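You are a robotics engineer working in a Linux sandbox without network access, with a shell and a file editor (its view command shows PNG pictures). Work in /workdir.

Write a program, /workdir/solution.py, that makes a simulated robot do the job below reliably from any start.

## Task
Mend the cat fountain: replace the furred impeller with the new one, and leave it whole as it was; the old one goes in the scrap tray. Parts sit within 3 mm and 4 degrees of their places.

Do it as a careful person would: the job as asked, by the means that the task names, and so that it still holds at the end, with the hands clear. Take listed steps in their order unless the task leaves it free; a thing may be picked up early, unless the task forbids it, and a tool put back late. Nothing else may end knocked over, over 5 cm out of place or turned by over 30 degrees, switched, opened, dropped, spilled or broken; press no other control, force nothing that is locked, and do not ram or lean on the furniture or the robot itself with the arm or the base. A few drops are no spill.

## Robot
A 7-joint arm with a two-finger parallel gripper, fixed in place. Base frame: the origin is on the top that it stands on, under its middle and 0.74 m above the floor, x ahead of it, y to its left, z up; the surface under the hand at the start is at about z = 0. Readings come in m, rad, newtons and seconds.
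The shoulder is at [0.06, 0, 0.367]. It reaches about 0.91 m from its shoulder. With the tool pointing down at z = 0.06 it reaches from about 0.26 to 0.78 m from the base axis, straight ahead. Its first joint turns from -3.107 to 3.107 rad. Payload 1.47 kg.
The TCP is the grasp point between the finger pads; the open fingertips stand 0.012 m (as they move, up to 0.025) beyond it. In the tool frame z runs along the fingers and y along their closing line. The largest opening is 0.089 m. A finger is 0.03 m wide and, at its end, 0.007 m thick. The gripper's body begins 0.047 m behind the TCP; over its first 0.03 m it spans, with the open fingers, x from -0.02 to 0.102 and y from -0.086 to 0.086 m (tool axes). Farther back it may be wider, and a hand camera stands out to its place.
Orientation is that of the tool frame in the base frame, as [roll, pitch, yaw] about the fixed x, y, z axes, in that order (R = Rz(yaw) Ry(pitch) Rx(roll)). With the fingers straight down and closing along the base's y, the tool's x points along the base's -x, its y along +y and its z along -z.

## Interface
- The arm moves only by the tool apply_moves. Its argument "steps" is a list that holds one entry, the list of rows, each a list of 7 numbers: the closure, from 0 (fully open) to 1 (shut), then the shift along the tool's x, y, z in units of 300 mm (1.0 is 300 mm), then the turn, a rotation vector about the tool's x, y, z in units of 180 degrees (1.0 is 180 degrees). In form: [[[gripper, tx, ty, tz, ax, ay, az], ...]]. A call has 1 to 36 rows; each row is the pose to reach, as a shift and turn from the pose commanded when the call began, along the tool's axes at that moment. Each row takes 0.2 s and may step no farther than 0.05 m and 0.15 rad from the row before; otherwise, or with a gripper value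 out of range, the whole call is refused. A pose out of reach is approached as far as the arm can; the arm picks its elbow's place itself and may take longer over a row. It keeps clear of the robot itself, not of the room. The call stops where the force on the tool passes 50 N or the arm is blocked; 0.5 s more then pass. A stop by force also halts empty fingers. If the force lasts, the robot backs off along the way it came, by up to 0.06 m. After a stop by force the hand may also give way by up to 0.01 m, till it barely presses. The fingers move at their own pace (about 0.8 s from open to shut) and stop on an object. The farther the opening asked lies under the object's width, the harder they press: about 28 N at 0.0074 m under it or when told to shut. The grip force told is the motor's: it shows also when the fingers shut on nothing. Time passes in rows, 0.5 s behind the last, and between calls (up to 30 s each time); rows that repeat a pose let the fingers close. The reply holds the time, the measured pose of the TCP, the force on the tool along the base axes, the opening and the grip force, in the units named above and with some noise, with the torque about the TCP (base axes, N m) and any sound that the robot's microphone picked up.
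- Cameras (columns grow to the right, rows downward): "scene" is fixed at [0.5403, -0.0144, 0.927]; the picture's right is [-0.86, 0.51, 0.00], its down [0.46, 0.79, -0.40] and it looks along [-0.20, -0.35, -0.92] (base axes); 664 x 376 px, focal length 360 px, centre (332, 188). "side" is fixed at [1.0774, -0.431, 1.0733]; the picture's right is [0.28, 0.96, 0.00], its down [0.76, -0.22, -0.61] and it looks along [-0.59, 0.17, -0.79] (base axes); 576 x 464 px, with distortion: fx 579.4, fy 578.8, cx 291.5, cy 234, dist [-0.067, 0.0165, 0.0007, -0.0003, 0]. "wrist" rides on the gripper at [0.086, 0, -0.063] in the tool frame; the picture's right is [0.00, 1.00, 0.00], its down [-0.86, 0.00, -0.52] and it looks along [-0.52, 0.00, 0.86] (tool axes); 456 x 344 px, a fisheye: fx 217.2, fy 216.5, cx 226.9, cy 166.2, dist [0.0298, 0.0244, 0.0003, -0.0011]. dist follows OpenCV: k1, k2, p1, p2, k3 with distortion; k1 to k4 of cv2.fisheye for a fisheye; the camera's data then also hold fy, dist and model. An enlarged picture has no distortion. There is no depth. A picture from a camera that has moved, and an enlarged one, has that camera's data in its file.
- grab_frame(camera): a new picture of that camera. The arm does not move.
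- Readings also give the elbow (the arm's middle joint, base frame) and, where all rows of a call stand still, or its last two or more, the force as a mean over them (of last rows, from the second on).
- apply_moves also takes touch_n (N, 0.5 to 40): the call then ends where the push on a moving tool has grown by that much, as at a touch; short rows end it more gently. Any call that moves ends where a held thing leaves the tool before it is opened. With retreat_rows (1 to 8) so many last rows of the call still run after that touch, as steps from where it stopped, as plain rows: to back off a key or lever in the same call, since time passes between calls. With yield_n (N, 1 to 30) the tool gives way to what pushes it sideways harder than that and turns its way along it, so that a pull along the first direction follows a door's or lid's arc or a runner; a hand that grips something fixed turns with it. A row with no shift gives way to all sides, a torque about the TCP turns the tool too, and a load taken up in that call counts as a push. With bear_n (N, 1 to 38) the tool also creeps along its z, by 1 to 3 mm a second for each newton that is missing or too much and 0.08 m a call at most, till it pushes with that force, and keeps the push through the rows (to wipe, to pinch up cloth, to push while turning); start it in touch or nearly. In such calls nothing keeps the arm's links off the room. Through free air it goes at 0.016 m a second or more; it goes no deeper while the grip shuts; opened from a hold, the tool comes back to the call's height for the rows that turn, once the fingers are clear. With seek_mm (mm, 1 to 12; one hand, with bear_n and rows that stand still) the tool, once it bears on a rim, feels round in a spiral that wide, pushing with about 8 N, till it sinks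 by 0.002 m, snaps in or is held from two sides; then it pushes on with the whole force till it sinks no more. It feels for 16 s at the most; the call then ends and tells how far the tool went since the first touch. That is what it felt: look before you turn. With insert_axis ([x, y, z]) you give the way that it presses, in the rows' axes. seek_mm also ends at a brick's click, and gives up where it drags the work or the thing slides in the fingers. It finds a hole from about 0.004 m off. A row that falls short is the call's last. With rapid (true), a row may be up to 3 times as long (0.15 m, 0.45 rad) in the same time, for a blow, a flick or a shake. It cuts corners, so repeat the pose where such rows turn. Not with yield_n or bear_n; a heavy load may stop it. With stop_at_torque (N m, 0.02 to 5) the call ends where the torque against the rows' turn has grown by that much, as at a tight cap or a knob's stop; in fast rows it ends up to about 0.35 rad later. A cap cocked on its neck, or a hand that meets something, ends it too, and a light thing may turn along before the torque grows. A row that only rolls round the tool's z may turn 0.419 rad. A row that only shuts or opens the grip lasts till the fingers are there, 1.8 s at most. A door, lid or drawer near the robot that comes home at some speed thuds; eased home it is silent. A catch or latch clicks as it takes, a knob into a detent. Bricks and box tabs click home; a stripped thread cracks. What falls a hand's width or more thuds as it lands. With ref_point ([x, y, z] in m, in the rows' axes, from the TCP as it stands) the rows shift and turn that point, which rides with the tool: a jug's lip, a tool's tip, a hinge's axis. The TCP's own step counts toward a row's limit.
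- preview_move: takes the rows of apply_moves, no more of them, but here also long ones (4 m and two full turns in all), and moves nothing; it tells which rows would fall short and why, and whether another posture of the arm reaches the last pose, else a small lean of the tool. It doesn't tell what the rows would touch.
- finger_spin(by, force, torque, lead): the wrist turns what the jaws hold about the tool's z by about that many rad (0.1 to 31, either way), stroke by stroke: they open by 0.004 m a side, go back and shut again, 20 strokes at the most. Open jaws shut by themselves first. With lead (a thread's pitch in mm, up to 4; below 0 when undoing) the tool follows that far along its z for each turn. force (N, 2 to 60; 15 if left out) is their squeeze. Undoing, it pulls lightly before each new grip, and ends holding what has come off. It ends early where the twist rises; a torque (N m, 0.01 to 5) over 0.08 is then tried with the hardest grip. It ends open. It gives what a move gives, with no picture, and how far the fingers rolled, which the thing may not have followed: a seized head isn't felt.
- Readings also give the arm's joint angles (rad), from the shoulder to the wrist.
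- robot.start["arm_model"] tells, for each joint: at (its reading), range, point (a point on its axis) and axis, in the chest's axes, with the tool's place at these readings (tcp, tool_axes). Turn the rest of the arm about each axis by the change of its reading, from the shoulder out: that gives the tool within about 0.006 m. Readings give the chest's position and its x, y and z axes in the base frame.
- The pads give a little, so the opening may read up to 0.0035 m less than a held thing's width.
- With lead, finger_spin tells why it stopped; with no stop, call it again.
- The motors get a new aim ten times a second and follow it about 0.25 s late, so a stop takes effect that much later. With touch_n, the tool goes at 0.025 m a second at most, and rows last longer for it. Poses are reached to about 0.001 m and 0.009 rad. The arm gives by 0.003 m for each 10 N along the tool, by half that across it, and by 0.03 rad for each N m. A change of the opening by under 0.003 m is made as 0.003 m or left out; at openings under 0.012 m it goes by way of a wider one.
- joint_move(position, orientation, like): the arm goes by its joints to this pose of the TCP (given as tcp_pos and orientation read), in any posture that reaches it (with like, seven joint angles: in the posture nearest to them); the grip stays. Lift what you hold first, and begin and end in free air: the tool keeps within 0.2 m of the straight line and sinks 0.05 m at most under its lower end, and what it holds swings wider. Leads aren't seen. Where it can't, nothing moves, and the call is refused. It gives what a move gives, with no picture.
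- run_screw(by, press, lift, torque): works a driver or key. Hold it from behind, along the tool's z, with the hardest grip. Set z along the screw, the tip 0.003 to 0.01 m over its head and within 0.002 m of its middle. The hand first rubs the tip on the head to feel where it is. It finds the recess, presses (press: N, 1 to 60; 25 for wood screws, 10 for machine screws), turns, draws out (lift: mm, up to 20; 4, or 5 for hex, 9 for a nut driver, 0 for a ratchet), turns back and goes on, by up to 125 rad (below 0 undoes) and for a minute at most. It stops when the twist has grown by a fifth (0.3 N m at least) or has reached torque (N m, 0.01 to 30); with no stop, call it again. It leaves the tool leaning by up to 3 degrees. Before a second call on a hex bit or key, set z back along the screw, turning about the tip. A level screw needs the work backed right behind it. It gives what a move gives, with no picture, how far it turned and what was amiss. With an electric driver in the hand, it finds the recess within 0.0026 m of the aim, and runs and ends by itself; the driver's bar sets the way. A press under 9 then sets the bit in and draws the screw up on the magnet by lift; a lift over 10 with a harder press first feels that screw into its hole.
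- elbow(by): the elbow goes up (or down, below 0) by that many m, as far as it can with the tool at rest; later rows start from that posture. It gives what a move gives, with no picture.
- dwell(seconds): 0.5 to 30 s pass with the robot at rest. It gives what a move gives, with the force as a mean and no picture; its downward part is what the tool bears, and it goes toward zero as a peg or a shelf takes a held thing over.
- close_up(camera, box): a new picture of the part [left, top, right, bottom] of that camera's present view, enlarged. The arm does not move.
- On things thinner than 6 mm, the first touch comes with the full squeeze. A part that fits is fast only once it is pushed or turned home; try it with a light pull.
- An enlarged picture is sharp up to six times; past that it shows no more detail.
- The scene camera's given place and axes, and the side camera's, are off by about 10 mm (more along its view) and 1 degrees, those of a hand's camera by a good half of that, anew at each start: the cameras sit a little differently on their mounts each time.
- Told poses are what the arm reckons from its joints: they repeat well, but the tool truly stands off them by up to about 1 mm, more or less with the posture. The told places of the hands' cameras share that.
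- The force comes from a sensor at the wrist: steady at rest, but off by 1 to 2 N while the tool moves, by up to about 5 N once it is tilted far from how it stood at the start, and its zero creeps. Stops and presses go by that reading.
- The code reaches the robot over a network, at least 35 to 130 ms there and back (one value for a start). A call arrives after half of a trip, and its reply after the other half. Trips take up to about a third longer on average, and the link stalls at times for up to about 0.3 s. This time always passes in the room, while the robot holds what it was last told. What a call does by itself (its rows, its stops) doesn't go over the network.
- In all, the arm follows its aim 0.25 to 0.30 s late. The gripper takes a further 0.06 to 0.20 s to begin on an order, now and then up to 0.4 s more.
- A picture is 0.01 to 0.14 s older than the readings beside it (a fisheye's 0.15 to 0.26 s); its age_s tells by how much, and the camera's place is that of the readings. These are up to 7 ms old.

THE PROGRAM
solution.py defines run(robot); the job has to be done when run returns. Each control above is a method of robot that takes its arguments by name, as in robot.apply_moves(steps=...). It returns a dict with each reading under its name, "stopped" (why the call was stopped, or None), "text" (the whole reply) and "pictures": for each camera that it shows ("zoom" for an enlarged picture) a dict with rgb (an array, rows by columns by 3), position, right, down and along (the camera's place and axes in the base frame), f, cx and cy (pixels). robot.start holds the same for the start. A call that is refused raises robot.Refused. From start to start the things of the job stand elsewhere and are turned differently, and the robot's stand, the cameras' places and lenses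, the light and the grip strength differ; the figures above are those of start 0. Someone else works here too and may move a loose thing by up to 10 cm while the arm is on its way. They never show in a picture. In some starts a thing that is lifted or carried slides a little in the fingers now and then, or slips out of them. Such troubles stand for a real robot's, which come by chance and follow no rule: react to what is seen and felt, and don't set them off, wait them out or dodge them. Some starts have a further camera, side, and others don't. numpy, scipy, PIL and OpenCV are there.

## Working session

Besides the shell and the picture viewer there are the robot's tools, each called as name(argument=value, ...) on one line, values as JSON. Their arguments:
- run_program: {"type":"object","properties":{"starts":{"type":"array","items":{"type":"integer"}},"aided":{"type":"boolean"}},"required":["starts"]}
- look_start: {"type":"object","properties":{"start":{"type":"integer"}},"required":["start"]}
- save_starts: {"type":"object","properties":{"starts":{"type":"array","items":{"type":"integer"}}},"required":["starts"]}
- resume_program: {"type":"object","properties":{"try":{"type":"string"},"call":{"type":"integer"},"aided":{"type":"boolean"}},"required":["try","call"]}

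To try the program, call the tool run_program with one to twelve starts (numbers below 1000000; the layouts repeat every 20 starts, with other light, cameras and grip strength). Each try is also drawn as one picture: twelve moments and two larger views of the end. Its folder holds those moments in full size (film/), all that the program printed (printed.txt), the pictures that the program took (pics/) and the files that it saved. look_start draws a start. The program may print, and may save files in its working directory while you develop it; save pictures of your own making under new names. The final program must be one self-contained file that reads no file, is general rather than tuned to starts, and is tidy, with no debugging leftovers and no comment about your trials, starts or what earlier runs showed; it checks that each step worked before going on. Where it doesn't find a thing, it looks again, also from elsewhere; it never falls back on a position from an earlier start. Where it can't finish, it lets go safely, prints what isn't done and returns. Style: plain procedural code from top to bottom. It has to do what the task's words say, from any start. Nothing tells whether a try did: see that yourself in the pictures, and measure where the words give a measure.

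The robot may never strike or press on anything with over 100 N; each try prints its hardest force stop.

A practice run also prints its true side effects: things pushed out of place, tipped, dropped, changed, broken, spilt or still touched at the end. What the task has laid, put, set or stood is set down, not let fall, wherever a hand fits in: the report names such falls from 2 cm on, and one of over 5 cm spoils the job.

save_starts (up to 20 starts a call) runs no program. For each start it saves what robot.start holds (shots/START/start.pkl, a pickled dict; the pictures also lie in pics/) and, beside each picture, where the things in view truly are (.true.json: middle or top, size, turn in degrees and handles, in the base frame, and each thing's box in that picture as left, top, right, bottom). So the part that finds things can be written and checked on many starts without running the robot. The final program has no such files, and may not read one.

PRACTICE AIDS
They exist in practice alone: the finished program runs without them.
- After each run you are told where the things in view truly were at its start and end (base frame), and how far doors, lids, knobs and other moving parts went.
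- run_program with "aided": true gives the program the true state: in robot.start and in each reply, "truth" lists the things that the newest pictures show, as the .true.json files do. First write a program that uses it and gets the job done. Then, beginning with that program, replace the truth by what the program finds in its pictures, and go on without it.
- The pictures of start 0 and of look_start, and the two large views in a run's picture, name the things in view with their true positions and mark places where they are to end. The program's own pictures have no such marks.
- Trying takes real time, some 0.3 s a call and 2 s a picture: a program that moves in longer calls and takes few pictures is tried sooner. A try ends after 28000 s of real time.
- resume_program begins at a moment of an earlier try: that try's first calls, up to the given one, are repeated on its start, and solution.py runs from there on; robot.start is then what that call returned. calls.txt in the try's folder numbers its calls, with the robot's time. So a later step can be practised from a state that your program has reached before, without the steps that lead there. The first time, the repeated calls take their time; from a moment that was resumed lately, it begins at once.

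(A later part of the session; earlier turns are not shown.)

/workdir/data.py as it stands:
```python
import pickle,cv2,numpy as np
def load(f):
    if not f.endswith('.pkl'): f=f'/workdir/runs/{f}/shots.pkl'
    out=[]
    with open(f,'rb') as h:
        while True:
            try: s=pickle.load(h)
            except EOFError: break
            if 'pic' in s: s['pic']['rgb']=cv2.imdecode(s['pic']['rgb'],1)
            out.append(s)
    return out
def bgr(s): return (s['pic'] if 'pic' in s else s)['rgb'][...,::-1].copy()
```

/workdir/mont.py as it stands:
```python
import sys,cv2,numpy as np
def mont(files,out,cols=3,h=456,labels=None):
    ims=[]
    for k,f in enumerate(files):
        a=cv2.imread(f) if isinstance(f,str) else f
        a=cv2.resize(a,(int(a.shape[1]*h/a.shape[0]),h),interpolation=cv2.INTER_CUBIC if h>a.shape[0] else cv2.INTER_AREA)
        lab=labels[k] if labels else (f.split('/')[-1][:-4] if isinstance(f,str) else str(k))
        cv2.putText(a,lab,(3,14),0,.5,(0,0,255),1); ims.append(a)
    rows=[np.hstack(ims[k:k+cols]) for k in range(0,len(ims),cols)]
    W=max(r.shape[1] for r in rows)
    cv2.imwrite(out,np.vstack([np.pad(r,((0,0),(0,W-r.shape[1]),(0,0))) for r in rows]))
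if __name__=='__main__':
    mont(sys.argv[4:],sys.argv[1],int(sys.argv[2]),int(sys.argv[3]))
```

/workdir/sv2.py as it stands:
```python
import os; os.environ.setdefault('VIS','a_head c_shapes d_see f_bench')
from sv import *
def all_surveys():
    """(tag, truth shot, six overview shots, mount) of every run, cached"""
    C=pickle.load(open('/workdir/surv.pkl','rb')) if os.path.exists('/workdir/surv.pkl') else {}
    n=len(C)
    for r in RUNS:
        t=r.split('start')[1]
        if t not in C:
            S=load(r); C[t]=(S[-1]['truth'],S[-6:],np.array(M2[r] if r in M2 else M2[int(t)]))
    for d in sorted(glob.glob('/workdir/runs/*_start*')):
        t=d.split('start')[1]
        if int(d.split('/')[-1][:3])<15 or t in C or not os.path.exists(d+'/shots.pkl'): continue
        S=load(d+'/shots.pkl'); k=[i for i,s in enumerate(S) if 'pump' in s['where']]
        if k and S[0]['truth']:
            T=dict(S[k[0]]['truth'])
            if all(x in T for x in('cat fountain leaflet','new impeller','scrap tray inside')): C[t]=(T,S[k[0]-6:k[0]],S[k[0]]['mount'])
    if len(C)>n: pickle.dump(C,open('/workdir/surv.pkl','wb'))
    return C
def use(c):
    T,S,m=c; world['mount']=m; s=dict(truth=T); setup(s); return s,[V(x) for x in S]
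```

```bash
cd /workdir && cat fin/i_job.py fin/z_debug.py fin/zz_drop.py; cat build.sh lg.sh dl.sh
```

```text
# ---------------------------------------------------------------- handling

def top_near(place):
    """Height of the highest thing that a part at a place has to be lifted off or lowered onto."""
    tops = [corners_of(name, pose)[:, 2].max() for name, pose in where.items()
            if apart(pose[0], place) < PARTS[name]['radius'] + 0.02]
    return max(tops + [BASIN_HEIGHT if apart(place, where['pump'][0]) < BASIN_RADIUS + 0.03 else 0.0])


def over(p, R, place, local):
    """A place straight over p at which some points of the tool clear what stands at a place."""
    return p + UP * max(top_near(place) + 0.012 - (p + local @ R.T)[:, 2].min(), 0.0)


def holding():
    return arm['held'] and arm['reply']['grip_width'] > arm['width'] + 0.004


def let_go():
    """Open the fingers and lift them clear."""
    name = arm['held']
    where[name], arm['held'] = held_pose(), None
    set_fingers(PARTS[name]['width'] + 0.016)
    back = arm['p'] - 0.03 * arm['R'][:, 2]
    move(back, rest=0)
    move(over(back, arm['R'], where[name][0], hand_points(arm['width'])), rest=2)


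def approach(name, goal):
    """Bring the open fingers around a part. Gives the pose that it is to end in, and the goal it can go to."""
    width = PARTS[name]['width'] + 0.02
    for _ in range(4):
        choice = plan(name, goal)
        if goal != 'bench' and (not choice or (goal == 'seat' and tilt(-choice[0][1]) > 0.35 and not world['regripped'])):
            goal, choice = 'bench', plan(name, 'bench')
        if not choice:
            raise Stuck(f'there is no way to move the {name}')
        (grasp, end), before = choice, where[name]
        p, R = tool_for(before, grasp)
        travel(over(p - 0.03 * R[:, 2], R, before[0], hand_points(width)), R, width)
        shift = confirm(name)
        turn = before[1].T @ where[name][1]
        if shift < 0.006 and tilt(turn) < 0.1 and (abs(heading(turn)) < 0.1 or 'ribs' not in PARTS[name]):
            break
    waist = np.array([0, 0, PARTS[name].get('waist', 0.0)])
    p = p + where[name][0] + where[name][1] @ waist - before[0] - before[1] @ waist
    if not (move(p - 0.03 * R[:, 2], R, touch_n=4, rest=0) and move(p - 0.002 * R[:, 2], R, touch_n=4, rest=0)):
        shift_up(0.05)
        raise Again(name)
    settle(p, R)
    return (end[0], end[1] if goal == 'seat' else end[1] @ rot_z(heading(turn))), goal


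def pick_up(name):
    """Grip the part between the fingers and lift it clear."""
    part, place = PARTS[name], where[name][0]
    try:
        if confirm(name) > 0.005:
            raise Again(name)
    except Again:
        move(over(arm['p'] + 0.03 * UP, arm['R'], place, hand_points(arm['width'])), touch_n=5)
        raise
    set_fingers(part['width'] - 0.012)
    p, R = measured()
    foot, turn = where.pop(name)
    waist = R.T @ (foot + turn[:, 2] * part.get('waist', 0.0) - p)
    arm.update(held=name, grasp=(R.T @ (foot - p) - [0, waist[1], 0], R.T @ turn))
    if not holding() or abs(arm['reply']['grip_width'] - part['width']) > 0.005:
        let_go()
        raise Again(name)
    if name in seated:
        world['yaw'].setdefault(name, heading(turn))
        seated.remove(name)
        for _ in range(8 if name == 'cover' else 0):
            if not shift_up(0.001, rest=2) or heard('pop'):
                break
    if not move(over(arm['p'] + 0.015 * UP, R, place, carried(arm['width'])), touch_n=8) and holding():
        move(p, step=0.01, touch_n=8)
        let_go()
        raise Again(name)


def check_grasp(view):
    """See how the part sits between the fingers now."""
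    name, (p, R), guess = arm['held'], measured(), held_pose()
    best = (guess, 0.45)
    for pitch, slide, _ in block((0.0, -0.2, 0.2, -0.4, 0.4), (0.0, 0.007, 0.014), [0]):
        turn = rot(R[:, 1] * pitch)
        seed = p + turn @ (guess[0] - p) - slide * UP, turn @ guess[1]
        best = max(best, refit(name, [view], seed, [0.001, 0.001, 0.003, 0.02, 0.1, 0.1], R), key=lambda result: result[1])
        if best[1] > 0.58:
            break
    pose, support = best  #DEBUG
    note('in hand', name, 'sup %.2f' % support, 'slid', (R.T @ (middle_of(name, pose) - middle_of(name, guess)) * 1000).round(1), np.degrees(R.T @ Rotation.from_matrix(pose[1] @ guess[1].T).as_rotvec()).round(1), off(name, pose))  #DEBUG
    arm['grasp'] = R.T @ (best[0][0] - p), R.T @ best[0][1]


def height_over(p):
    return measured()[0][2] - p[2]


def lower(p):
    """Go down till the part touches, which it should at p. False if it meets nothing."""
    return not ((height_over(p) < 0.006 or move(p + 0.005 * UP, touch_n=4, rest=0))
                and move(p - 0.015 * UP, touch_n=2.5, step=0.0012))


def ease_in(p):
    """Get the part past a rim that it has met on its way down to p: by a firmer push, or by feeling for the way."""
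    for _ in range(4):
        if height_over(p) < 0.002 or not holding():
            break
        note('PUSH from %.4f' % height_over(p))  #DEBUG
        if not shift_up(-0.005, touch_n=7, step=0.0012):
            break
        lower(p)
    if height_over(p) > 0.004 and holding():
        note('SEEK from %.4f' % height_over(p))  #DEBUG
        press(6, seek_mm=3)
    ease_off()


def press(newtons, **options):
    follow([(arm['p'], arm['R'])] * 5, bear_n=newtons, insert_axis=(-arm['R'][2]).tolist(), **options)
    arm['p'], arm['R'] = measured()


def ease_off():
    """Back off till the hand hardly pushes."""
    for _ in range(8):
        push = force()
        if np.linalg.norm(push) < 2.5:
            break
        move(arm['p'] + push * [0.0001, 0.0001, 0.0003], rest=2)


def snap_home():
    """Press the cover on, harder and harder, till it snaps."""
    for newtons in (8, 14, 20, 26, 32, 38):
        press(newtons)
        if heard('snap'):
            ease_off()
            return True
    ease_off()
    return False


def put_down(end, goal):
    """Carry the held part over its place, lower it till it rests there, and let go."""
    name = arm['held']
    base = {'bench': None, 'tray': 'tray', 'seat': 'pump' if name == 'cover' else seated[-1]}[goal]
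    in_sight = base and name not in DISCS
    p, R = tool_for(end, arm['grasp'])
    travel(over(p + 0.012 * UP, R, end[0], carried(arm['width'])) + 0.01 * UP, R)
    for attempt in range(2):
        if not holding():
            break
        view = look(np.vstack([surroundings(name, held_pose()), surroundings(base, where[base]) if base else end[0]]))
        check_grasp(view)
        if in_sight:
            offset = end[0] - where[base][0]
            confirm(base, view)
            end = where[base][0] + offset, end[1]
        p, R = tool_for(end, arm['grasp'])
        hover = over(p + 0.012 * UP, R, end[0], carried(arm['width']))
        settle(hover, R)
        touched = lower(p)
        if touched and goal == 'seat':
            ease_in(p)
        note('SET', name, goal, '%.4f' % height_over(p))  #DEBUG
        down = touched and height_over(p) < (0.004 if goal == 'seat' else 0.006 + 0.014 * attempt)
        if down and holding() and ((name, goal) != ('cover', 'seat') or snap_home()):
            let_go()
            where[name] = where[name][0] * FLAT + end[0][2] * UP, end[1]
            if goal == 'seat':
                seated.append(name)
            return
        move(hover, step=0.01, rest=2, touch_n=10)
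    world['avoid'].append((end[0], 0.02))
    raise Again(base or name)


def put_aside():
    """Set the held part down wherever there is room for it, upright unless it is held lying."""
    name, R = arm['held'], held_pose()[1]
    _, end = best_end(name, arm['grasp'], R if tilt(R) > 0.8 else np.eye(3), bench_spots(name))
    if end is None:
        raise Stuck(f'there is no room for the {name}')
    put_down(end, 'bench')


def arrived(name, goal):
    foot, R = where[name]
    if goal == 'seat':
        return name in seated
    if goal == 'tray':
        across = (middle_of(name, where[name]) - where['tray'][0]) @ where['tray'][1]
        return np.all(np.abs(across) < [*(TRAY_INSIDE - 0.004), 0.024])
    piled = any(abs(where[other][0][2] + PARTS[other]['height'] - foot[2]) < 0.003 for other in on_axis(foot))
    return tilt(R) < 0.1 and apart(foot, where['pump'][0]) > BASIN_RADIUS and (foot[2] < 0.004 or piled)


def recover(name, trouble):
    """After a mishap: empty the hand, and find again the part and whatever else was not where it should be."""
    if holding():
        put_aside()
    if arm['held']:
        where[name], arm['held'] = held_pose(), None
    if trouble not in PARTS:
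        untwist(bearing(where['pump'][0]))
    if trouble in PARTS and trouble != name:
        search(trouble)
    else:
        search(name)


def bring(name, goal):
    """Take a part to the bench, the tray or its seat, and see that it is there."""
    trouble, world['regripped'] = None, False
    for _ in range(12):
        try:
            if trouble:
                recover(name, trouble)
                trouble = None
            if arrived(name, goal):
                return
            if twisted():
                untwist(bearing(where['pump'][0]))
            end, next_goal = approach(name, goal)
            pick_up(name)
            if not holding():
                raise Again(name)
            put_down(end, next_goal)
            world['regripped'] = True
            confirm(name)
        except Again as mishap:
            trouble = name if arm['held'] and not holding() else str(mishap)
            note('AGAIN', name, goal, trouble)  #DEBUG
    raise Stuck(f'the {name} does not get to the {goal}')


def empty_hand():
    """Put down what the hand still holds: on a free place, or else on whatever is under it."""
    try:
        if holding():
            put_aside()
    except (Stuck, Again):
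        if holding():
            shift_up(-arm['p'][2], touch_n=3)
            let_go()


def run(robot):
    arm.update(robot=robot, reply=robot.start, width=OPENING, held=None)
    arm['p'], arm['R'] = measured()
    world.update(yaw={}, avoid=[], scene=make_view(robot.start['pictures']['scene']))
    where.clear()
    steps = [*((name, 'bench') for name in STACK[::-1]), ('old impeller', 'tray'),
             *((name, 'seat') for name in ('new impeller', *STACK))]
    try:
        views = survey()
        map_bench(views)
        search('tray', views)
        search('new impeller', views)
        map_bench(views)
        for name in ('dish', 'filter'):    # the spout must leave room for these
            world['avoid'] += [(foot, PARTS[name]['radius']) for foot in bench_spots(name)[0][:1]]
        while steps:
            bring(*steps[0])
            note('DONE', *steps[0], off(steps[0][0], where[steps[0][0]]))  #DEBUG
            world['avoid'].clear()
            world['yaw']['new impeller'] = world['yaw'].get('old impeller')
            steps.pop(0)
    except (Stuck, Again) as reason:
        print(f'Stopped: {reason}. Not done:', ', '.join(f'{name} to the {goal}' for name, goal in steps))
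        empty_hand()
    rise()
    finish()  #DEBUG


def dbg(*a):
    with open('log.txt','a') as f: print(*a,file=f)


def note(*a):
    dbg('[%.1f #%d]' % (arm['reply']['t'], DBG['shots'] - 1), *a)


def log(r):
    extra = [l for l in r['text'].split('\n') if l.split(':')[0] not in ('t','tcp_pos','orientation','ft_force','wrist_torque','grip_width','finger_force','joint angles','elbow','chest position','chest axes','mean force') and not l.startswith(('joints allow','stopped in'))]
    dbg('   .', r['t'], r['tcp_pos'], 'F', r.get('mean force', r['ft_force']), 'w', r['grip_width'], r['finger_force'], 'q', np.round(r['joint angles'], 1).tolist(), (r['stopped'] or '')[:60], *extra)


TRUE_NAMES = {'flower spout': 'spout', 'drinking dish': 'dish', 'carbon filter': 'filter', 'filter carrier': 'carrier', 'pump cover': 'cover', 'furred impeller': 'old impeller', 'new impeller': 'new impeller', 'fountain basin': 'basin'}
TRUTH = {}
DBG = dict(shots=0, seen=[])


def store(r, key):
    import pickle
    DBG['seen'] = []
    for t in (arm['robot'].start.get('truth', []) if not TRUTH else []) + r.get('truth', []):
        TRUTH[TRUE_NAMES.get(t['name'], t['name'])] = t; DBG['seen'].append(TRUE_NAMES.get(t['name'], t['name']))
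    pic = dict(r['pictures'][key]); pic['rgb'] = cv2.imencode('.png', pic['rgb'])[1]
    with open('shots.pkl', 'ab') as f:
        pickle.dump(dict(tag=key, pic=pic, truth=dict(TRUTH), seen=DBG['seen'], tool=measured(), w=arm['reply']['grip_width'], t=arm['reply']['t'], held=arm.get('held'), where=dict(where), mount=world['mount'].copy()), f)
    DBG['shots'] += 1


def off(name, pose):
    key = {'pump': 'basin', 'tray': 'scrap tray'}.get(name, name)
    if key not in TRUTH: return ''
    t = TRUTH[key]; c = middle_of(name, pose) - t['centre']
    if name == 'pump': c[2] = pose[0][2]
    fold = PARTS[name].get('ribs', PARTS[name]['fold'])
    y = np.degrees(wrap(heading(pose[1]) - np.radians(t['yaw'] + 18 * (name == 'spout')), 2 * np.pi / max(fold, 1))) if fold else 0
    return 'ERR%s [%.1f %.1f %.1f] yaw %.0f tilt %.0f/%s' % ('' if key in DBG['seen'] else '?', *(c * 1000), y, np.degrees(tilt(pose[1])), t.get('tilt'))


def finish():
    import pickle
    pickle.dump(dict(world), open('world.pkl', 'wb'))
    L = open('log.txt').read()
    print('t %.0f' % arm['reply']['t'], {k: L.count(k) for k in ('AGAIN', 'PUSH', 'SEEK', 'left the tool', 'search', 'REFUSED') if k in L})


_follow = follow
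FAULT = {}


def follow(poses, **options):
    """Debug: let one part fall from the hand on the way."""
    if not FAULT:
        rng = np.random.default_rng(int(arm['robot'].start['pictures']['wrist']['rgb'][::9, ::9].sum()))
        FAULT.update(rng=rng, todo=[(n, rng.uniform(0.05, 0.9)) for n in rng.choice(DROP, NDROP, replace=False)])
        note('FAULTS', FAULT['todo'])
    for k, (n, share) in enumerate(FAULT['todo']):
        if arm['held'] == n and not options and len(poses) > 3 and apart(poses[-1][0], arm['p']) > 0.08:
            FAULT['todo'].pop(k)
            _follow(poses[:max(1, int(share * len(poses)))])
            w = arm['width']; set_fingers(PARTS[n]['width'] + 0.008); _follow([(arm['p'], arm['R'])] * 2); set_fingers(w)
            note('DROPPED', n, arm['p'].round(3))
            return False
    return _follow(poses, **options)


DROP, NDROP = ['spout', 'cover', 'old impeller', 'new impeller', 'carrier', 'filter', 'dish'], 2
#!/bin/bash
cd /workdir/fin; cat a_head.py b_move.py c_shapes.py d_see.py f_bench.py g_plan.py h_look.py i_job.py z_debug.py $1 > ../solution.py; cd ..; python -m pyflakes solution.py 2>/dev/null; python -c "import solution"
#!/bin/bash
# usage: lg.sh START [pattern]
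d=$(ls -d /workdir/runs/*_start$1 | tail -1); grep -v '^   \.' $d/log.txt | grep -E "${2:-.}" | sed 's/  */ /g' | cut -c1-${W:-170}
#!/bin/bash
# compact log around mishaps: dl.sh START [max lines]
W=125 ./lg.sh $1 | grep -v -E 'travel level|riser sup|ELBOW' | awk '/DROPPED|AGAIN/{on=1} on{print} /DONE/{on=0}' | sed -E 's/ slid \[[^]]*\] \[[^]]*\]//; s/ moved \[[^]]*\]//; s/ yaw -?[0-9]+//; s/impeller/imp/g; s/^\[([0-9]+)\.[0-9] /[\1 /' | head -${2:-40}
```

```bash
cd /workdir && for s in 204 206 208; do echo "== $s"; ./dl.sh $s 48; done
```

```text
== 204
[142 #20] DROPPED dish [0.446 0.014 0.347]
[144 #20] AGAIN dish bench dish
[157 #24] search dish [0.447 0.015 0.03 ] best 0.33 ERR [-32.0 168.6 35.0] tilt 46/0
[169 #26] search dish [ 0.442 -0.05 0.037] best 1.00 ERR [0.6 0.4 2.2] tilt 1/0
[169 #26] DONE dish bench ERR [0.7 0.4 -0.0] tilt 0/0
[293 #41] DROPPED old imp [0.633 0.114 0.135]
[294 #41] AGAIN old imp tray old imp
[316 #45] search old imp [0.443 0.106 0.026] best 0.30 ERR [-202.4 -9.9 -0.2] tilt 57/0
[327 #47] search old imp [0.468 0.106 0.05 ] best 0.34 ERR [-188.1 5.2 -27.0] tilt 131/0
[340 #49] search old imp [ 0.678 -0.004 0.098] best 0.34 ERR [-188.1 5.2 -27.0] tilt 131/0
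[358 #51] search old imp [0.418 0.101 0.014] best 0.34 ERR [-188.1 5.2 -27.0] tilt 131/0
[384 #59] search old imp [ 0.308 -0.089 0.014] best 0.88 ERR [-323.4 -204.0 -24.2] tilt 0/0
[384 #59] plan old imp tray cost 2.71 lean 0.20 [0.761 0.12 0.004] tilt 0.0
[388 #60] confirm old imp sup 0.93 ERR [-324.5 -203.5 -25.5] tilt 0/0
[392 #61] confirm old imp sup 0.90 ERR [-324.4 -203.5 -25.5] tilt 0/0
[410 #62] in hand old imp sup 0.80 ERR [131.7 9.3 17.8] tilt 0/0
[410 #62] confirm tray sup 0.76 ERR [1.3 -2.5 0.2] tilt 1/0
[415 #62] SET old imp tray -0.0001
[419 #63] confirm old imp sup 0.86 ERR [131.1 8.0 -21.5] tilt 0/0
[419 #63] DONE old imp tray ERR [131.1 7.9 -21.5] tilt 0/0
[434 #64] AGAIN new imp seat new imp
[446 #68] search new imp [0.417 0.081 0.026] best 0.38 ERR [-342.1 -29.6 -25.4] tilt 17/0
[455 #70] search new imp [0.417 0.066 0.05 ] best 0.38 ERR [-342.1 -29.6 -25.4] tilt 17/0
[464 #72] search new imp [0.417 0.046 0.074] best 0.38 ERR [-342.1 -29.6 -25.4] tilt 17/0
[474 #74] search new imp [0.417 0.106 0.014] best 0.38 ERR [-342.1 -29.6 -25.4] tilt 17/0
[516 #82] search new imp [0.757 0.121 0.026] best 0.92 ERR [0.2 0.6 0.6] tilt 0/0
[516 #82] plan new imp seat cost 2.00 lean 0.10 [0.428 0.099 0.014] tilt 0.0
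[522 #83] confirm new imp sup 0.94 ERR [1.2 -0.2 -0.5] tilt 0/0
[527 #84] confirm new imp sup 0.90 ERR [1.4 -0.6 -0.5] tilt 0/0
[536 #85] in hand new imp sup 0.94 ERR [-1.0 0.1 -1.0] tilt 1/1
[536 #85] confirm pump sup 0.89 ERR [0.9 0.2 0.0] tilt 0/0
[540 #85] PUSH from 0.0118
[542 #85] SEEK from 0.0120
[546 #85] SET new imp seat 0.0003
[549 #86] confirm new imp sup 0.86 ERR [0.5 0.3 -0.5] tilt 0/0
[549 #86] DONE new imp seat ERR [0.6 0.4 -0.5] tilt 0/0
[596 #91] AGAIN carrier seat carrier
[608 #95] search carrier [0.61 0.121 0.03 ] best 0.36 ERR [1.8 9.7 1.1] tilt 11/0
[620 #97] search carrier [0.615 0.191 0.015] best 0.36 ERR [1.8 9.7 1.1] tilt 11/0
[633 #99] search carrier [0.59 0.161 0.111] best 0.36 ERR [1.8 9.7 1.1] tilt 11/0
[645 #101] search carrier [0.54 0.131 0.015] best 0.36 ERR [1.8 9.7 1.1] tilt 11/0
[658 #103] search carrier [0.64 0.371 0.111] best 0.36 ERR [1.8 9.7 1.1] tilt 11/0
[687 #111] search carrier [0.61 0.156 0.015] best 0.25 ERR [3.3 19.8 1.4] tilt 18/0
[699 #113] search carrier [0.575 0.181 0.111] best 0.35 ERR [-99.0 0.7 -6.1] tilt 61/0
[712 #115] search carrier [ 0.445 -0.019 0.111] best 0.35 ERR [-99.0 0.7 -6.1] tilt 61/0
[724 #117] search carrier [0.44 0.001 0.015] best 0.35 ERR [-99.0 0.7 -6.1] tilt 61/0
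[753 #125] search carrier [0.605 0.191 0.015] best 0.23 ERR [2.8 26.6 -0.9] tilt 26/0
[765 #127] search carrier [0.58 0.141 0.111] best 0.36 ERR [-3.1 17.0 18.6] tilt 29/0
== 206
[103 #17] DROPPED spout [ 0.46 -0.342 0.166]
[105 #17] AGAIN spout bench spout
[118 #21] search spout [ 0.54 -0.408 0.028] best 0.77 ERR [1.1 -0.3 1.7] tilt 64/65
[118 #21] plan spout bench cost 9.50 lean 1.18 [ 0.664 -0.476 0. ] tilt 0.0
[129 #22] confirm spout sup 0.72 ERR [1.8 -0.9 0.6] tilt 65/65
[134 #22] AGAIN spout bench spout
[151 #26] search spout [ 0.542 -0.412 0.028] best 0.84 ERR [1.0 -0.4 1.9] tilt 65/65
[151 #26] plan spout bench cost 12.77 lean 1.05 [ 0.324 -0.176 0.02 ] tilt 1.4
[161 #27] confirm spout sup 0.92 ERR [0.7 0.6 0.2] tilt 64/65
[166 #28] confirm spout sup 0.96 ERR [1.1 0.7 0.2] tilt 64/65
[180 #29] in hand spout sup 0.93 ERR [-0.8 0.4 -0.8] tilt 80/81
[184 #29] SET spout bench -0.0017
[188 #30] confirm spout sup 0.03 ERR [-4.7 -12.2 3.8] tilt 80/65
[188 #30] AGAIN spout bench spout
[208 #34] search spout [ 0.32 -0.169 0.028] best 0.85 ERR [2.0 1.0 2.2] tilt 65/65
[208 #34] plan spout bench cost 4.79 lean 0.79 [ 0.324 -0.176 0. ] tilt 0.0
[226 #35] confirm spout sup 0.96 ERR [1.7 1.1 -0.5] tilt 61/65
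[232 #36] confirm spout sup 0.91 ERR [1.7 1.3 0.6] tilt 64/65
[248 #36] AGAIN spout bench the arm did not get through
[255 #37] in hand spout sup 0.99 ERR [1.5 2.3 -0.1] tilt 1/1
[261 #37] SET spout bench 0.0006
[286 #41] search spout [ 0.604 -0.416 0.028] best 0.90 ERR [-0.2 0.6 1.2] tilt 1/0
[286 #41] DONE spout bench ERR [-0.5 0.6 -0.5] tilt 0/0
[476 #64] DROPPED new imp [ 0.59 -0.167 0.247]
[478 #64] AGAIN new imp seat new imp
[507 #68] search new imp [ 0.539 -0.186 0.014] best 0.44 ERR [-0.1 -0.4 -2.6] tilt 12/180
[519 #70] search new imp [ 0.359 -0.016 0.086] best 0.44 ERR [-0.1 -0.4 -2.6] tilt 12/180
[528 #72] search new imp [ 0.379 -0.031 0.098] best 0.44 ERR [-0.1 -0.4 -2.6] tilt 12/180
[540 #74] search new imp [ 0.339 -0.001 0.062] best 0.44 ERR [-0.1 -0.4 -2.6] tilt 12/180
[566 #82] search new imp [ 0.444 -0.316 0.026] best 0.30 ERR [-85.9 -133.9 5.9] tilt 81/180
[576 #84] search new imp [ 0.499 -0.491 0.014] best 0.30 ERR [-85.9 -133.9 5.9] tilt 81/180
[593 #86] search new imp [ 0.534 -0.186 0.014] best 0.45 ERR [-0.1 -0.4 -2.8] tilt 11/180
[611 #88] search new imp [ 0.579 -0.276 0.026] best 0.45 ERR [-0.1 -0.4 -2.8] tilt 11/180
[638 #96] search new imp [ 0.444 -0.316 0.026] best 0.25 ERR [-100.3 -118.5 3.5] tilt 111/180
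[647 #98] search new imp [ 0.499 -0.491 0.014] best 0.25 ERR [-100.3 -118.5 3.5] tilt 111/180
[666 #100] search new imp [ 0.534 -0.191 0.014] best 0.50 ERR [-0.2 0.8 -1.0] tilt 19/180
[677 #102] search new imp [ 0.504 -0.481 0.038] best 0.50 ERR [-0.2 0.8 -1.0] tilt 19/180
[677 #102] plan new imp seat cost 1.40 lean 0.00 [ 0.443 -0.315 0.014] tilt 0.0
[689 #103] confirm new imp sup 0.42 ERR [0.7 1.9 -0.7] tilt 14/180
[689 #103] AGAIN new imp seat new imp
[706 #107] search new imp [ 0.37 -0.026 0.086] best 0.21 ERR [-143.8 183.9 56.0] tilt 5/180
[717 #109] search new imp [ 0.35 -0.011 0.074] best 0.21 ERR [-143.8 183.9 56.0] tilt 5/180
[736 #111] search new imp [ 0.535 -0.186 0.014] best 0.45 ERR [-0.1 0.6 -1.3] tilt 18/180
[749 #113] search new imp [0.33 0.009 0.05 ] best 0.45 ERR [-0.1 0.6 -1.3] tilt 18/180
[749 #113] plan new imp seat cost 1.20 lean 0.00 [ 0.443 -0.315 0.014] tilt 0.0
[765 #114] confirm new imp sup 0.36 ERR [0.7 1.1 -0.4] tilt 14/180
[765 #114] AGAIN new imp seat new imp
[783 #118] search new imp [ 0.535 -0.186 0.014] best 0.49 ERR [-0.4 0.3 -1.3] tilt 17/180
== 208
[137 #23] DROPPED dish [ 0.117 -0.539 0.229]
[139 #23] AGAIN dish bench dish
[150 #27] search dish [ 0.117 -0.537 0.03 ] best 0.83 ERR [-0.6 -1.4 -2.4] tilt 25/24
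[150 #27] plan dish bench cost 3.66 lean 0.30 [ 0.301 -0.47 0. ] tilt 0.0
[155 #28] confirm dish sup 0.81 ERR [-0.5 -0.7 -1.1] tilt 25/24
[159 #29] confirm dish sup 0.84 ERR [-1.2 -0.5 -0.1] tilt 24/24
[178 #30] in hand dish sup 0.93 ERR [-0.9 0.2 0.4] tilt 0/0
[185 #30] SET dish bench -0.0001
[188 #31] confirm dish sup 0.96 ERR [-0.1 -0.9 0.0] tilt 0/0
[188 #31] DONE dish bench ERR [-0.1 -0.9 0.0] tilt 0/0
[301 #45] DROPPED old imp [ 0.089 -0.298 0.137]
[303 #45] AGAIN old imp tray old imp
[318 #49] search old imp [ 0.209 -0.301 0.11 ] best 0.26 ERR [177.0 -29.3 124.0] tilt 36/90
[336 #51] search old imp [ 0.219 -0.291 0.086] best 0.26 ERR [177.0 -29.3 124.0] tilt 36/90
[354 #53] search old imp [ 0.234 -0.281 0.062] best 0.26 ERR [177.0 -29.3 124.0] tilt 36/90
[372 #55] search old imp [ 0.079 -0.391 0.05 ] best 0.57 ERR [46.1 -104.3 41.0] tilt 150/90
[372 #55] plan old imp tray cost 7.16 lean 2.09 [ 0.078 -0.188 0.012] tilt 1.4
[380 #56] confirm old imp sup 0.81 ERR [46.4 -103.6 38.1] tilt 159/90
[380 #56] plan old imp tray cost 7.56 lean 1.83 [ 0.078 -0.2 0.012] tilt 1.4
[394 #56] AGAIN old imp tray the arm did not get through
[422 #60] search old imp [ 0.1 -0.556 0.026] best 0.84 ERR [86.6 -280.6 8.2] tilt 163/90
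[422 #60] plan old imp tray cost 8.10 lean 2.75 [ 0.068 -0.2 0.032] tilt 3.1
[429 #61] confirm old imp sup 0.00 ERR [86.6 -280.6 11.5] tilt 163/90
[429 #61] AGAIN old imp tray old imp
[444 #65] search old imp [ 0.226 -0.328 0.11 ] best 0.41 ERR [183.8 -16.1 91.4] tilt 148/90
[454 #67] search old imp [ 0.121 -0.573 0.038] best 0.41 ERR [183.8 -16.1 91.4] tilt 148/90
[465 #69] search old imp [ 0.121 -0.563 0.014] best 0.41 ERR [183.8 -16.1 91.4] tilt 148/90
[476 #71] search old imp [ 0.121 -0.583 0.062] best 0.42 ERR [86.7 -282.2 14.5] tilt 45/90
[504 #79] search old imp [ 0.121 -0.573 0.026] best 0.29 ERR [86.2 -277.2 20.4] tilt 60/90
[515 #81] search old imp [-0.014 -0.658 0.014] best 0.31 ERR [-38.0 -364.1 0.2] tilt 67/90
[529 #83] search old imp [ 0.331 -0.628 0.014] best 0.71 ERR [298.4 -338.9 3.8] tilt 1/90
[529 #83] plan old imp tray cost 3.71 lean 0.20 [ 0.078 -0.188 0.004] tilt 0.0
[540 #84] confirm old imp sup 0.88 ERR [299.3 -338.6 2.5] tilt 0/90
[545 #85] confirm old imp sup 0.81 ERR [299.5 -338.3 2.5] tilt 0/90
[562 #86] in hand old imp sup 0.85 ERR [45.0 100.5 45.6] tilt 0/90
[562 #86] confirm tray sup 0.77 ERR [-1.6 1.2 -0.1] tilt 0/0
[570 #86] SET old imp tray -0.0002
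[573 #87] confirm old imp sup 0.90 ERR [44.1 96.8 6.5] tilt 0/90
[573 #87] DONE old imp tray ERR [44.1 96.7 6.5] tilt 0/90
[590 #88] AGAIN new imp seat new imp
[604 #92] search new imp [ 0.137 -0.581 0.014] best 0.21 ERR [44.4 -373.4 14.1] tilt 51/0
[613 #94] search new imp [ 0.152 -0.586 0.038] best 0.27 ERR [47.2 -366.9 -6.1] tilt 70/0
[622 #96] search new imp [ 0.167 -0.586 0.062] best 0.27 ERR [47.2 -366.9 -6.1] tilt 70/0
[632 #98] search new imp [ 0.112 -0.566 0.014] best 0.28 ERR [41.9 -364.0 -5.8] tilt 108/0
[658 #106] search new imp [ 0.077 -0.191 0.014] best 0.86 ERR [-0.9 -2.1 0.8] tilt 0/0
[658 #106] plan new imp seat cost 4.10 lean 0.20 [ 0.121 -0.569 0.014] tilt 0.0
[664 #107] confirm new imp sup 0.97 ERR [-0.9 -0.6 -0.5] tilt 0/0
[668 #108] confirm new imp sup 0.91 ERR [-0.8 -0.3 -0.5] tilt 0/0
```

```bash
cd /workdir && cat sh.py; ls runs | tail -12; ls runs/021_start204
```

```text
# usage: sh.py START size idx[:name] ...
import sys,glob
from vis import *
d=sorted(glob.glob(f'/workdir/runs/*_start{sys.argv[1]}'))[-1]; S=load(d+'/shots.pkl'); ims=[]; size=int(sys.argv[2])
for a in sys.argv[3:]:
    k,*n=a.split(':'); s=S[int(k)]; world['mount']=s['mount']
    if n:
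        nx=S[min(int(k)+1,len(S)-1)]; where.clear(); where.update(s['where']); ims.append(overlay(V(s),n[0],nx['where'].get(n[0]) or s['where'][n[0]],size=size))
    else: ims.append(bgr(s))
mont(ims,'v1.png',max(1400//size,1) if all(i.shape[0]==i.shape[1] for i in ims) else max(1050//size,1),size,sys.argv[3:])
020_start123
020_start124
021_start200
021_start201
021_start202
021_start203
021_start204
021_start205
021_start206
021_start207
021_start208
021_start209
calls.txt
film
film.png
log.txt
pics
printed.txt
shots.pkl
solution.py
world.pkl
```

```bash
cd /workdir && cat vis.py; python sh.py 208 340 46 47 48 49 72 73 74 75 && cp v1.png v2.png; python sh.py 206 340 67 68 85 86 103 114
```

```text
import os
_ns=globals()
for _f in os.environ.get('VIS','a_head c_shapes d_see').split():
    exec(compile(open(f'/workdir/fin/{_f}.py').read(),f'/workdir/fin/{_f}.py','exec'),_ns)
from data import *
from mont import mont
world['mount']=np.zeros(6)
def V(s): return make_view(s['pic'], s['tool'] if s['pic']['position'][2]<.85 else None, s['w'])
def tpose(s,name):
    t=s['truth'][{'pump':'basin','tray':'scrap tray'}.get(name,name)]; h=.072 if name=='pump' else PARTS[name]['height']
    return np.array(t['centre'])-UP*h/2, rot_z(np.radians(t['yaw']))
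def overlay(view,name,pose,scale=None,crop=True,mask=True,size=456):
    X,N,_=outline(view,name,pose); px=project(view,pose[0]+X@pose[1].T)
    im=view['rgb'][...,::-1].copy()
    if crop and len(px):
        c=(px.min(0)+px.max(0))/2; h=np.ptp(px,axis=0).max()*.6+4
    else: c=np.array(im.shape[1::-1])/2; h=im.shape[1]/2
    k=size/(2*h); M=np.array([[k,0,size/2-k*c[0]],[0,k,size/2-k*c[1]]])
    o=cv2.warpAffine(im,M,(size,size),flags=cv2.INTER_CUBIC)
    o=(255*(o/255.)**.7).astype(np.uint8)
    if mask:
        m=cv2.warpAffine(view['open']*255,M,(size,size))>127
        cv2.drawContours(o,cv2.findContours(m.astype(np.uint8),cv2.RETR_LIST,cv2.CHAIN_APPROX_NONE)[0],-1,(255,255,0),1)
    if len(px):
        off,cl=find_edges(view,name,px,N,2.0)
        for q,g in zip(px@M[:,:2].T+M[:,2],(np.abs(off)<1.2)&(cl>.5)):
            cv2.circle(o,tuple(int(round(v*16)) for v in q),14,(255,0,255) if g else (0,0,255),-1,cv2.LINE_AA,4)
    return o
```

View /workdir/v2.png

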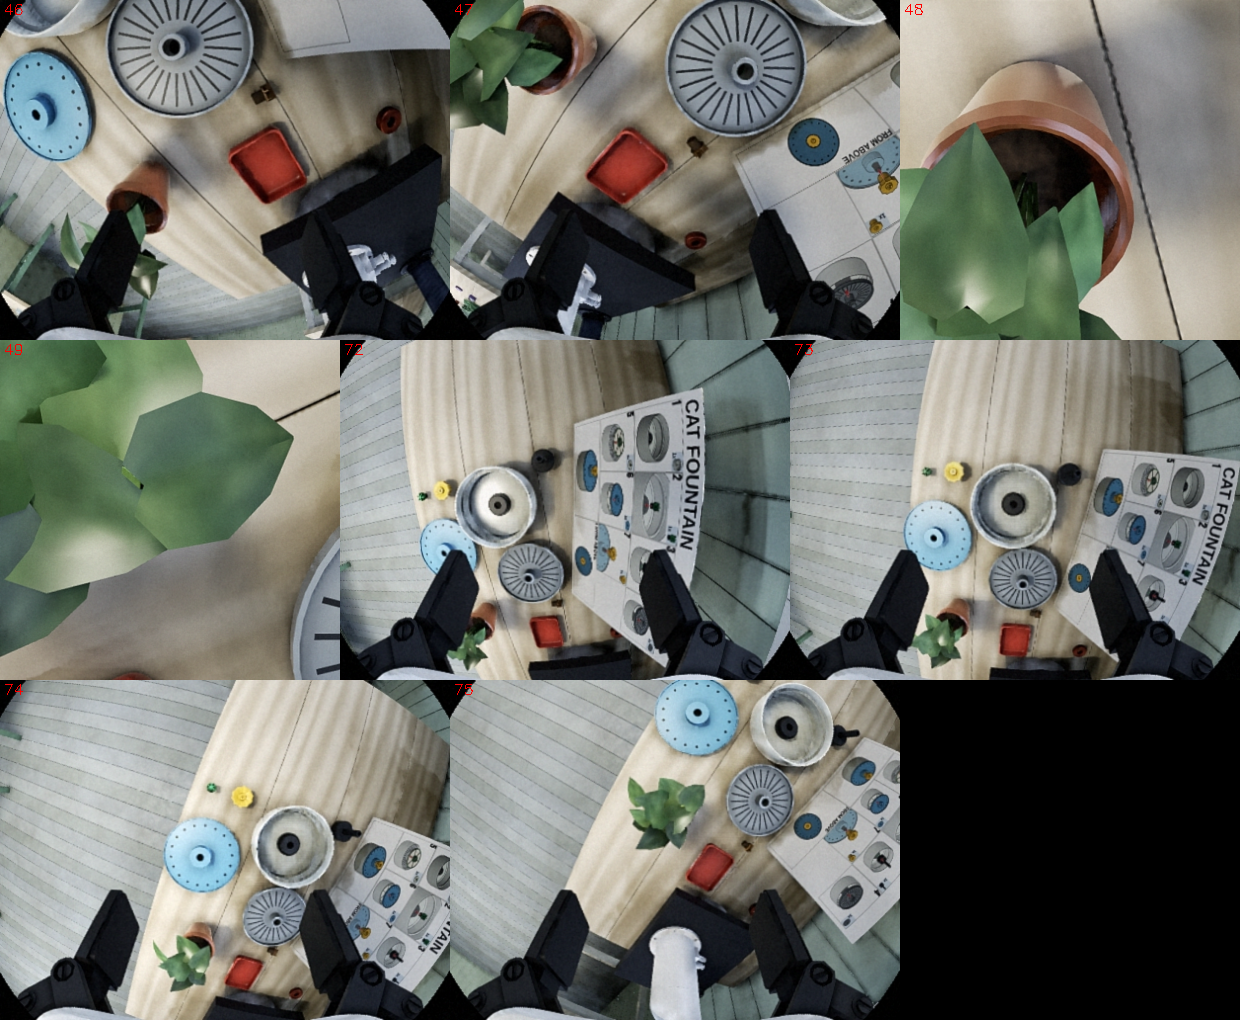

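View /workdir/v1.png

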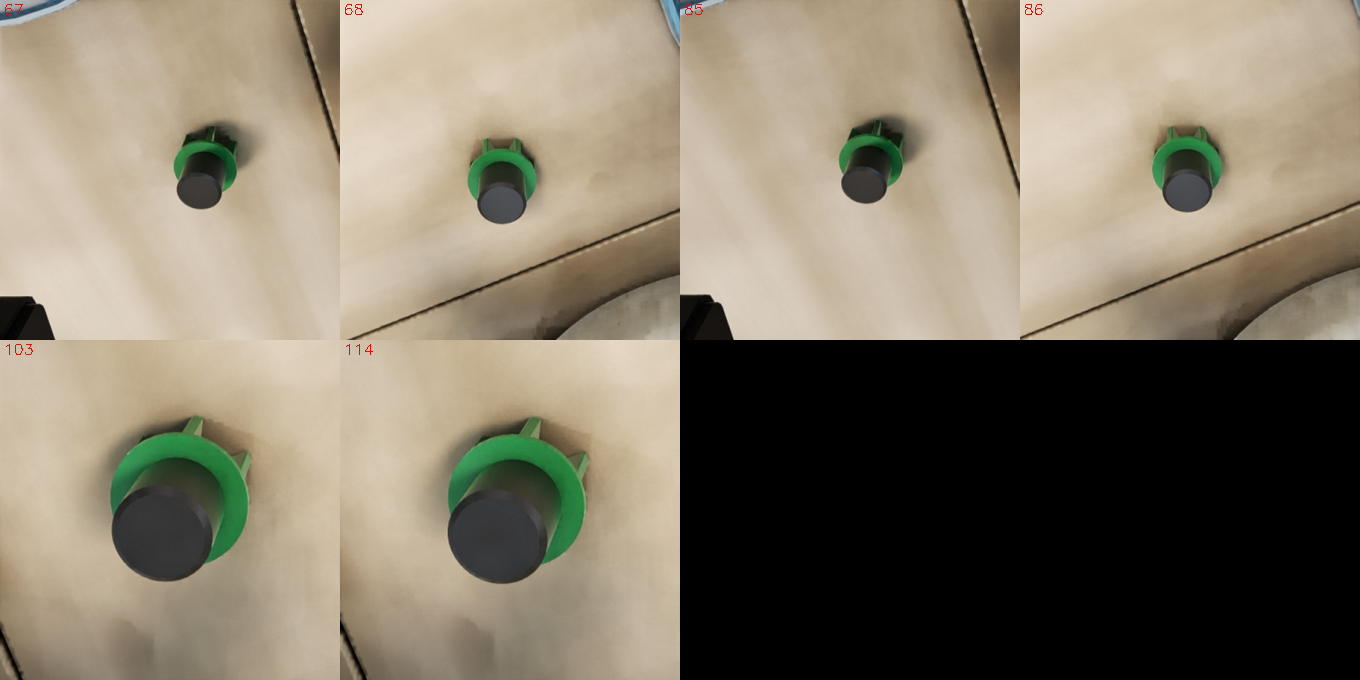

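```bash
cd /workdir && grep -l 'left the tool' runs/0*/log.txt | while read f; do echo "== $f"; grep -B4 -A0 'left the tool' $f | cut -c1-150 | sed -E 's/ q \[[^]]*\]//' | head -12; done 2>/dev/null | head -90; cat t_slid.py
```

```text
== runs/010_start26/log.txt
   . 360.1 [0.5098, -0.1401, 0.0544] F [0.3, 0.0, -0.6] w 0.0396 28.0 
[360.1] INHAND filter off mm [0.3 0.1 0.3] tilt 0 yaw 0.1 w 0.0396
[360.1] travel level 0.165 short 0.000
   . 361.8 [0.5104, -0.1396, 0.1649] F [0.2, -0.3, -0.7] w 0.0396 27.9 
   . 363.4 [0.4393, -0.3153, 0.1654] F [0.2, -0.6, 0.1] w 0.0268 0.0 stopped in row 6: the held thing left th
== runs/015_start42/log.txt
   . 140.1 [-0.2378, -0.2728, 0.3685] F [0.4, 0.0, -1.3] w 0.0484 28.1  stops so far: 9, the hardest at 172 
   . 141.0 [-0.2286, -0.2544, 0.369] F [0.2, -0.2, -1.0] w 0.0484 28.3  stops so far: 9, the hardest at 172 
   . 142.1 [-0.2289, -0.2542, 0.3374] F [0.9, -0.5, -0.3] w 0.0484 27.4 stopped in row 3: the force on the t
[142.1 #23] AGAIN dish bench the arm did not get through
   . 143.4 [-0.2291, -0.2537, 0.4112] F [-0.1, 0.1, 0.2] w 0.0375 0.0 stopped in row 3: the held thing left 
== runs/018_start112/log.txt
   . 304.5 [0.317, -0.5391, 0.0765] F [-0.2, -0.2, 0.2] w 0.0216 27.9 stopped in row 3: the force on the tool
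[304.5 #42] PUSH from 0.0196
   . 306.2 [0.3171, -0.5391, 0.0765] F [0.0, 0.2, 0.7] w 0.0216 27.6 stopped in row 6: the force on the tool 
[306.2 #42] SEEK from 0.0196
   . 311.7 [0.3104, -0.5469, 0.0784] F [0.47, 1.19, 5.87] w 0.0092 0.1 stopped in row 5: the held thing left 
== runs/018_start115/log.txt
[448.3 #53] confirm filter sup 0.77 moved [-0.1  0.2  0. ] ERR [0.1 -1.0 -0.0] yaw -0 tilt 0/0
   . 449.9 [0.7063, -0.3426, 0.0628] F [-0.17, -0.12, -0.06] w 0.0392 27.8 
   . 451.4 [0.7062, -0.342, 0.0775] F [0.0, -0.2, -0.6] w 0.0392 27.7 
[451.4 #53] travel level 0.148 short 0.006
   . 453.1 [0.7064, -0.3423, 0.1477] F [-0.3, 0.2, -0.5] w 0.0269 0.1 stopped in row 3: the held thing left t
== runs/020_start112/log.txt
   . 396.6 [0.1432, -0.4997, 0.0376] F [-0.2, -0.1, -0.2] w 0.0588 0.1 
   . 397.9 [0.1429, -0.499, 0.0353] F [-0.26, -0.11, -0.12] w 0.0588 0.1 
[397.9 #53] confirm filter sup 0.94 moved [ 0.3 -0.3 -0.1] ERR [-1.8 0.3 -0.1] yaw -0 tilt 0/0
   . 399.5 [0.1429, -0.499, 0.0354] F [-0.25, -0.22, 0.11] w 0.0396 27.7 
   . 401.0 [0.1426, -0.4988, 0.0511] F [-0.2, -0.2, -0.5] w 0.0268 0.1 stopped in row 2: the held thing left 
== runs/021_start202/log.txt
   . 201.9 [0.1733, -0.4896, 0.0885] F [-0.04, 0.35, 0.1] w 0.0588 0.0 
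[201.9 #33] confirm filter sup 0.88 moved [ 0.4 -0.3  0. ] ERR [1.0 0.8 0.0] yaw 0 tilt 0/0
[201.9 #33] riser sup 0.72 [0.1 0.6 0. ] ERR [1.1 1.5 -0.5] yaw 0 tilt 0/0
   . 203.6 [0.1734, -0.4896, 0.0886] F [0.03, 0.37, 0.24] w 0.0388 28.2 
   . 205.0 [0.1737, -0.4897, 0.1102] F [-0.3, 0.1, -0.3] w 0.0269 0.0 stopped in row 1: the held thing left th
import glob,re,sys
import numpy as np
for d in sorted(glob.glob('runs/0*_start*')):
    if int(d[5:8])<int(sys.argv[1]): continue
    try: L=open(d+'/log.txt').read().split('\n')
    except: continue
    for i,l in enumerate(L):
        m=re.search(r'in hand (.*?) sup ([\d.]+) slid \[([^]]*)\] \[([^]]*)\]',l)
        if m:
            s=np.array(m.group(3).split(),float); r=np.array(m.group(4).split(),float)
            if abs(s[2])>3.2 or abs(s[0])>3.2 or np.abs(r[:2]).max()>7: print(d[5:],l.split()[0],m.group(1),m.group(2),s,r)
        if 'left the tool' in l: print(d[5:],'LEFT',l.split()[1],l.split(']')[0][-24:],([x for x in L[:i] if 'confirm' in x] or [''])[-1][:40])
```

```bash
cd /workdir && cat t_plan.py data.py; ls runs | sed 's/_.*//' | uniq -c | tr '\n' ' '
```

```text
import os,time,sys; os.environ['VIS']='a_head c_shapes d_see f_bench g_plan'
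from sv2 import *
import vis
from multiprocessing import Pool
vis.note=lambda *a:None
maps=pickle.load(open('maps.pkl','rb')); arm['held']=None; C=all_surveys()
LIE={'spout':1.13,'cover':np.pi/2,'old impeller':1.3,'new impeller':1.3}
def fallen(n,a,b,rng,kind):
    for _ in range(200):
        ang=np.pi if kind=='inv' else LIE[n]; R=rot_z(rng.uniform(0,7))@rot([0,ang,0])@rot_z(rng.uniform(0,7))
        m=(a+(b-a)*rng.uniform())*FLAT+np.append(rng.normal(0,.035,2),0)
        f=m-R[:,2]*PARTS[n]['height']/2*FLAT; f=f+resting(n,R)+floor_at(m,[n])*UP
        X=corners_of(n,(f,R))
        if things_gap(X+.002*UP,[n]).min()>0 and clutter_gap(X).min()>0 and on_bench(m[None])[0]: return f,R
def one(r):
    s=dict(truth=C[r][0]); setup(s); world.update(maps[r]); gap=true_gap(s); t=time.time(); rng=np.random.default_rng(int(r))
    world['yaw']={n:heading(where['dish'][1]) for n in PARTS}; world['avoid']=[]
    for n in ('dish','filter'):
        f,c=bench_spots(n)
        if len(c): world['avoid'].append((f[0],PARTS[n]['radius']))
    out=[]; res=[]
    for n,g in [*((n,'bench') for n in STACK[::-1]),('old impeller','tray'),*((n,'seat') for n in ('new impeller',*STACK))]:
        pl=plan(n,g); world['avoid']=[]
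        if pl is None: out.append(n+':NONE'); break
        gr,end=pl; H=hand_points(PARTS[n]['width']+.02)
        tg=[gap(p+H@R.T).min() for p,R in (tool_for(where[n],gr),tool_for(end,gr))]+[gap(end[0]+part_points(n)@end[1].T).min()]
        lean=tilt(-gr[1]); txt=''
        if min(tg)<.012: txt+=' gap%s'%np.round(np.array(tg)*1000).astype(int)
        if lean>.25: txt+=' L%.1f'%lean
        if g=='bench' and apart(end[0],where['pump'][0])>.36: txt+=' far%.2f'%apart(end[0],where['pump'][0])
        if txt: out.append(n[:6]+'>'+g[0]+txt)
        if n in seated: seated.remove(n)
        if n in LIE and os.environ.get('FALL'):
            src=where[n][0]
            for kind in ('lie','inv')[:1+(n!='cover')]:
                pose=fallen(n,src,end[0],rng,kind)
                if pose is None: continue
                where[n]=pose; chain=''; reg=False; inb=apart(middle_of(n,pose),where['pump'][0])<.08
                for k in range(5):
                    ch,gg=plan(n,g),g
                    if g!='bench' and (not ch or (g=='seat' and tilt(-ch[0][1])>.35 and not reg)): ch,gg=plan(n,'bench'),'bench'
                    if not ch: chain+='X'; break
                    where[n]=ch[1]; reg=True; chain+=gg[0]+'%.0f'%tilt(ch[1][1])
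                    if gg==g and (g!='bench' or tilt(ch[1][1])<.1): break
                else: chain+='X'
                res.append((n,g,kind,'basin' if inb else 'out',chain))
        where[n]=end
        if g=='seat': seated.append(n)
    if out: print(r,'%.0fs'%(time.time()-t),' | '.join(out),flush=True)
    return res
if __name__=='__main__':
    from collections import Counter
    with Pool(2) as P: R=sum(P.map(one,sys.argv[1:] or list(maps)),[])
    for k in sorted({r[:4] for r in R}): print(*k,dict(Counter(r[4] for r in R if r[:4]==k)))
import pickle,cv2,numpy as np
def load(f):
    if not f.endswith('.pkl'): f=f'/workdir/runs/{f}/shots.pkl'
    out=[]
    with open(f,'rb') as h:
        while True:
            try: s=pickle.load(h)
            except EOFError: break
            if 'pic' in s: s['pic']['rgb']=cv2.imdecode(s['pic']['rgb'],1)
            out.append(s)
    return out
def bgr(s): return (s['pic'] if 'pic' in s else s)['rgb'][...,::-1].copy()
      1 001       1 003       1 004       1 005       1 006       3 007       1 008       1 009       4 010       2 011       9 012       9 013       1 014       4 015      10 016       1 017      10 018      12 020      10 021 
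```

```bash
cd /workdir && python t_slid.py 12 | cut -c1-130
```

```text
015_start21 [293.4 new impeller 0.67 [-2.2 -0.9  3.4] [ 0.6 -4.3 -0.9]
015_start21 [479.2 carrier 0.99 [-0.8 -0.1 -5.7] [-0.3 -0.1  3.6]
015_start42 LEFT 143.4 -0.2291, -0.2537, 0.4112 [115.8 #23] confirm dish sup 0.98 moved 
016_start105 [480.3 spout 0.94 [ 0.3 -0.9  5. ] [-0.1  0.4  1.8]
018_start111 [410.6 carrier 0.99 [0.2 0.7 3.8] [-0.  -0.3 -2.3]
018_start112 LEFT 311.7 [0.3104, -0.5469, 0.0784 [299.7 #42] confirm pump sup 0.79 moved 
018_start115 LEFT 453.1 [0.7064, -0.3423, 0.1477 [448.3 #53] confirm filter sup 0.77 move
020_start112 LEFT 401.0 [0.1426, -0.4988, 0.0511 [397.9 #53] confirm filter sup 0.94 move
021_start202 LEFT 205.0 [0.1737, -0.4897, 0.1102 [201.9 #33] confirm filter sup 0.88 move
021_start202 [609.8 carrier 0.98 [ 0.  -0.6  3.6] [ 0.1 -0.9  4.1]
021_start208 [562.7 old impeller 0.85 [-0.1  0.7  0.1] [-11.5   0.1 -58.2]
```

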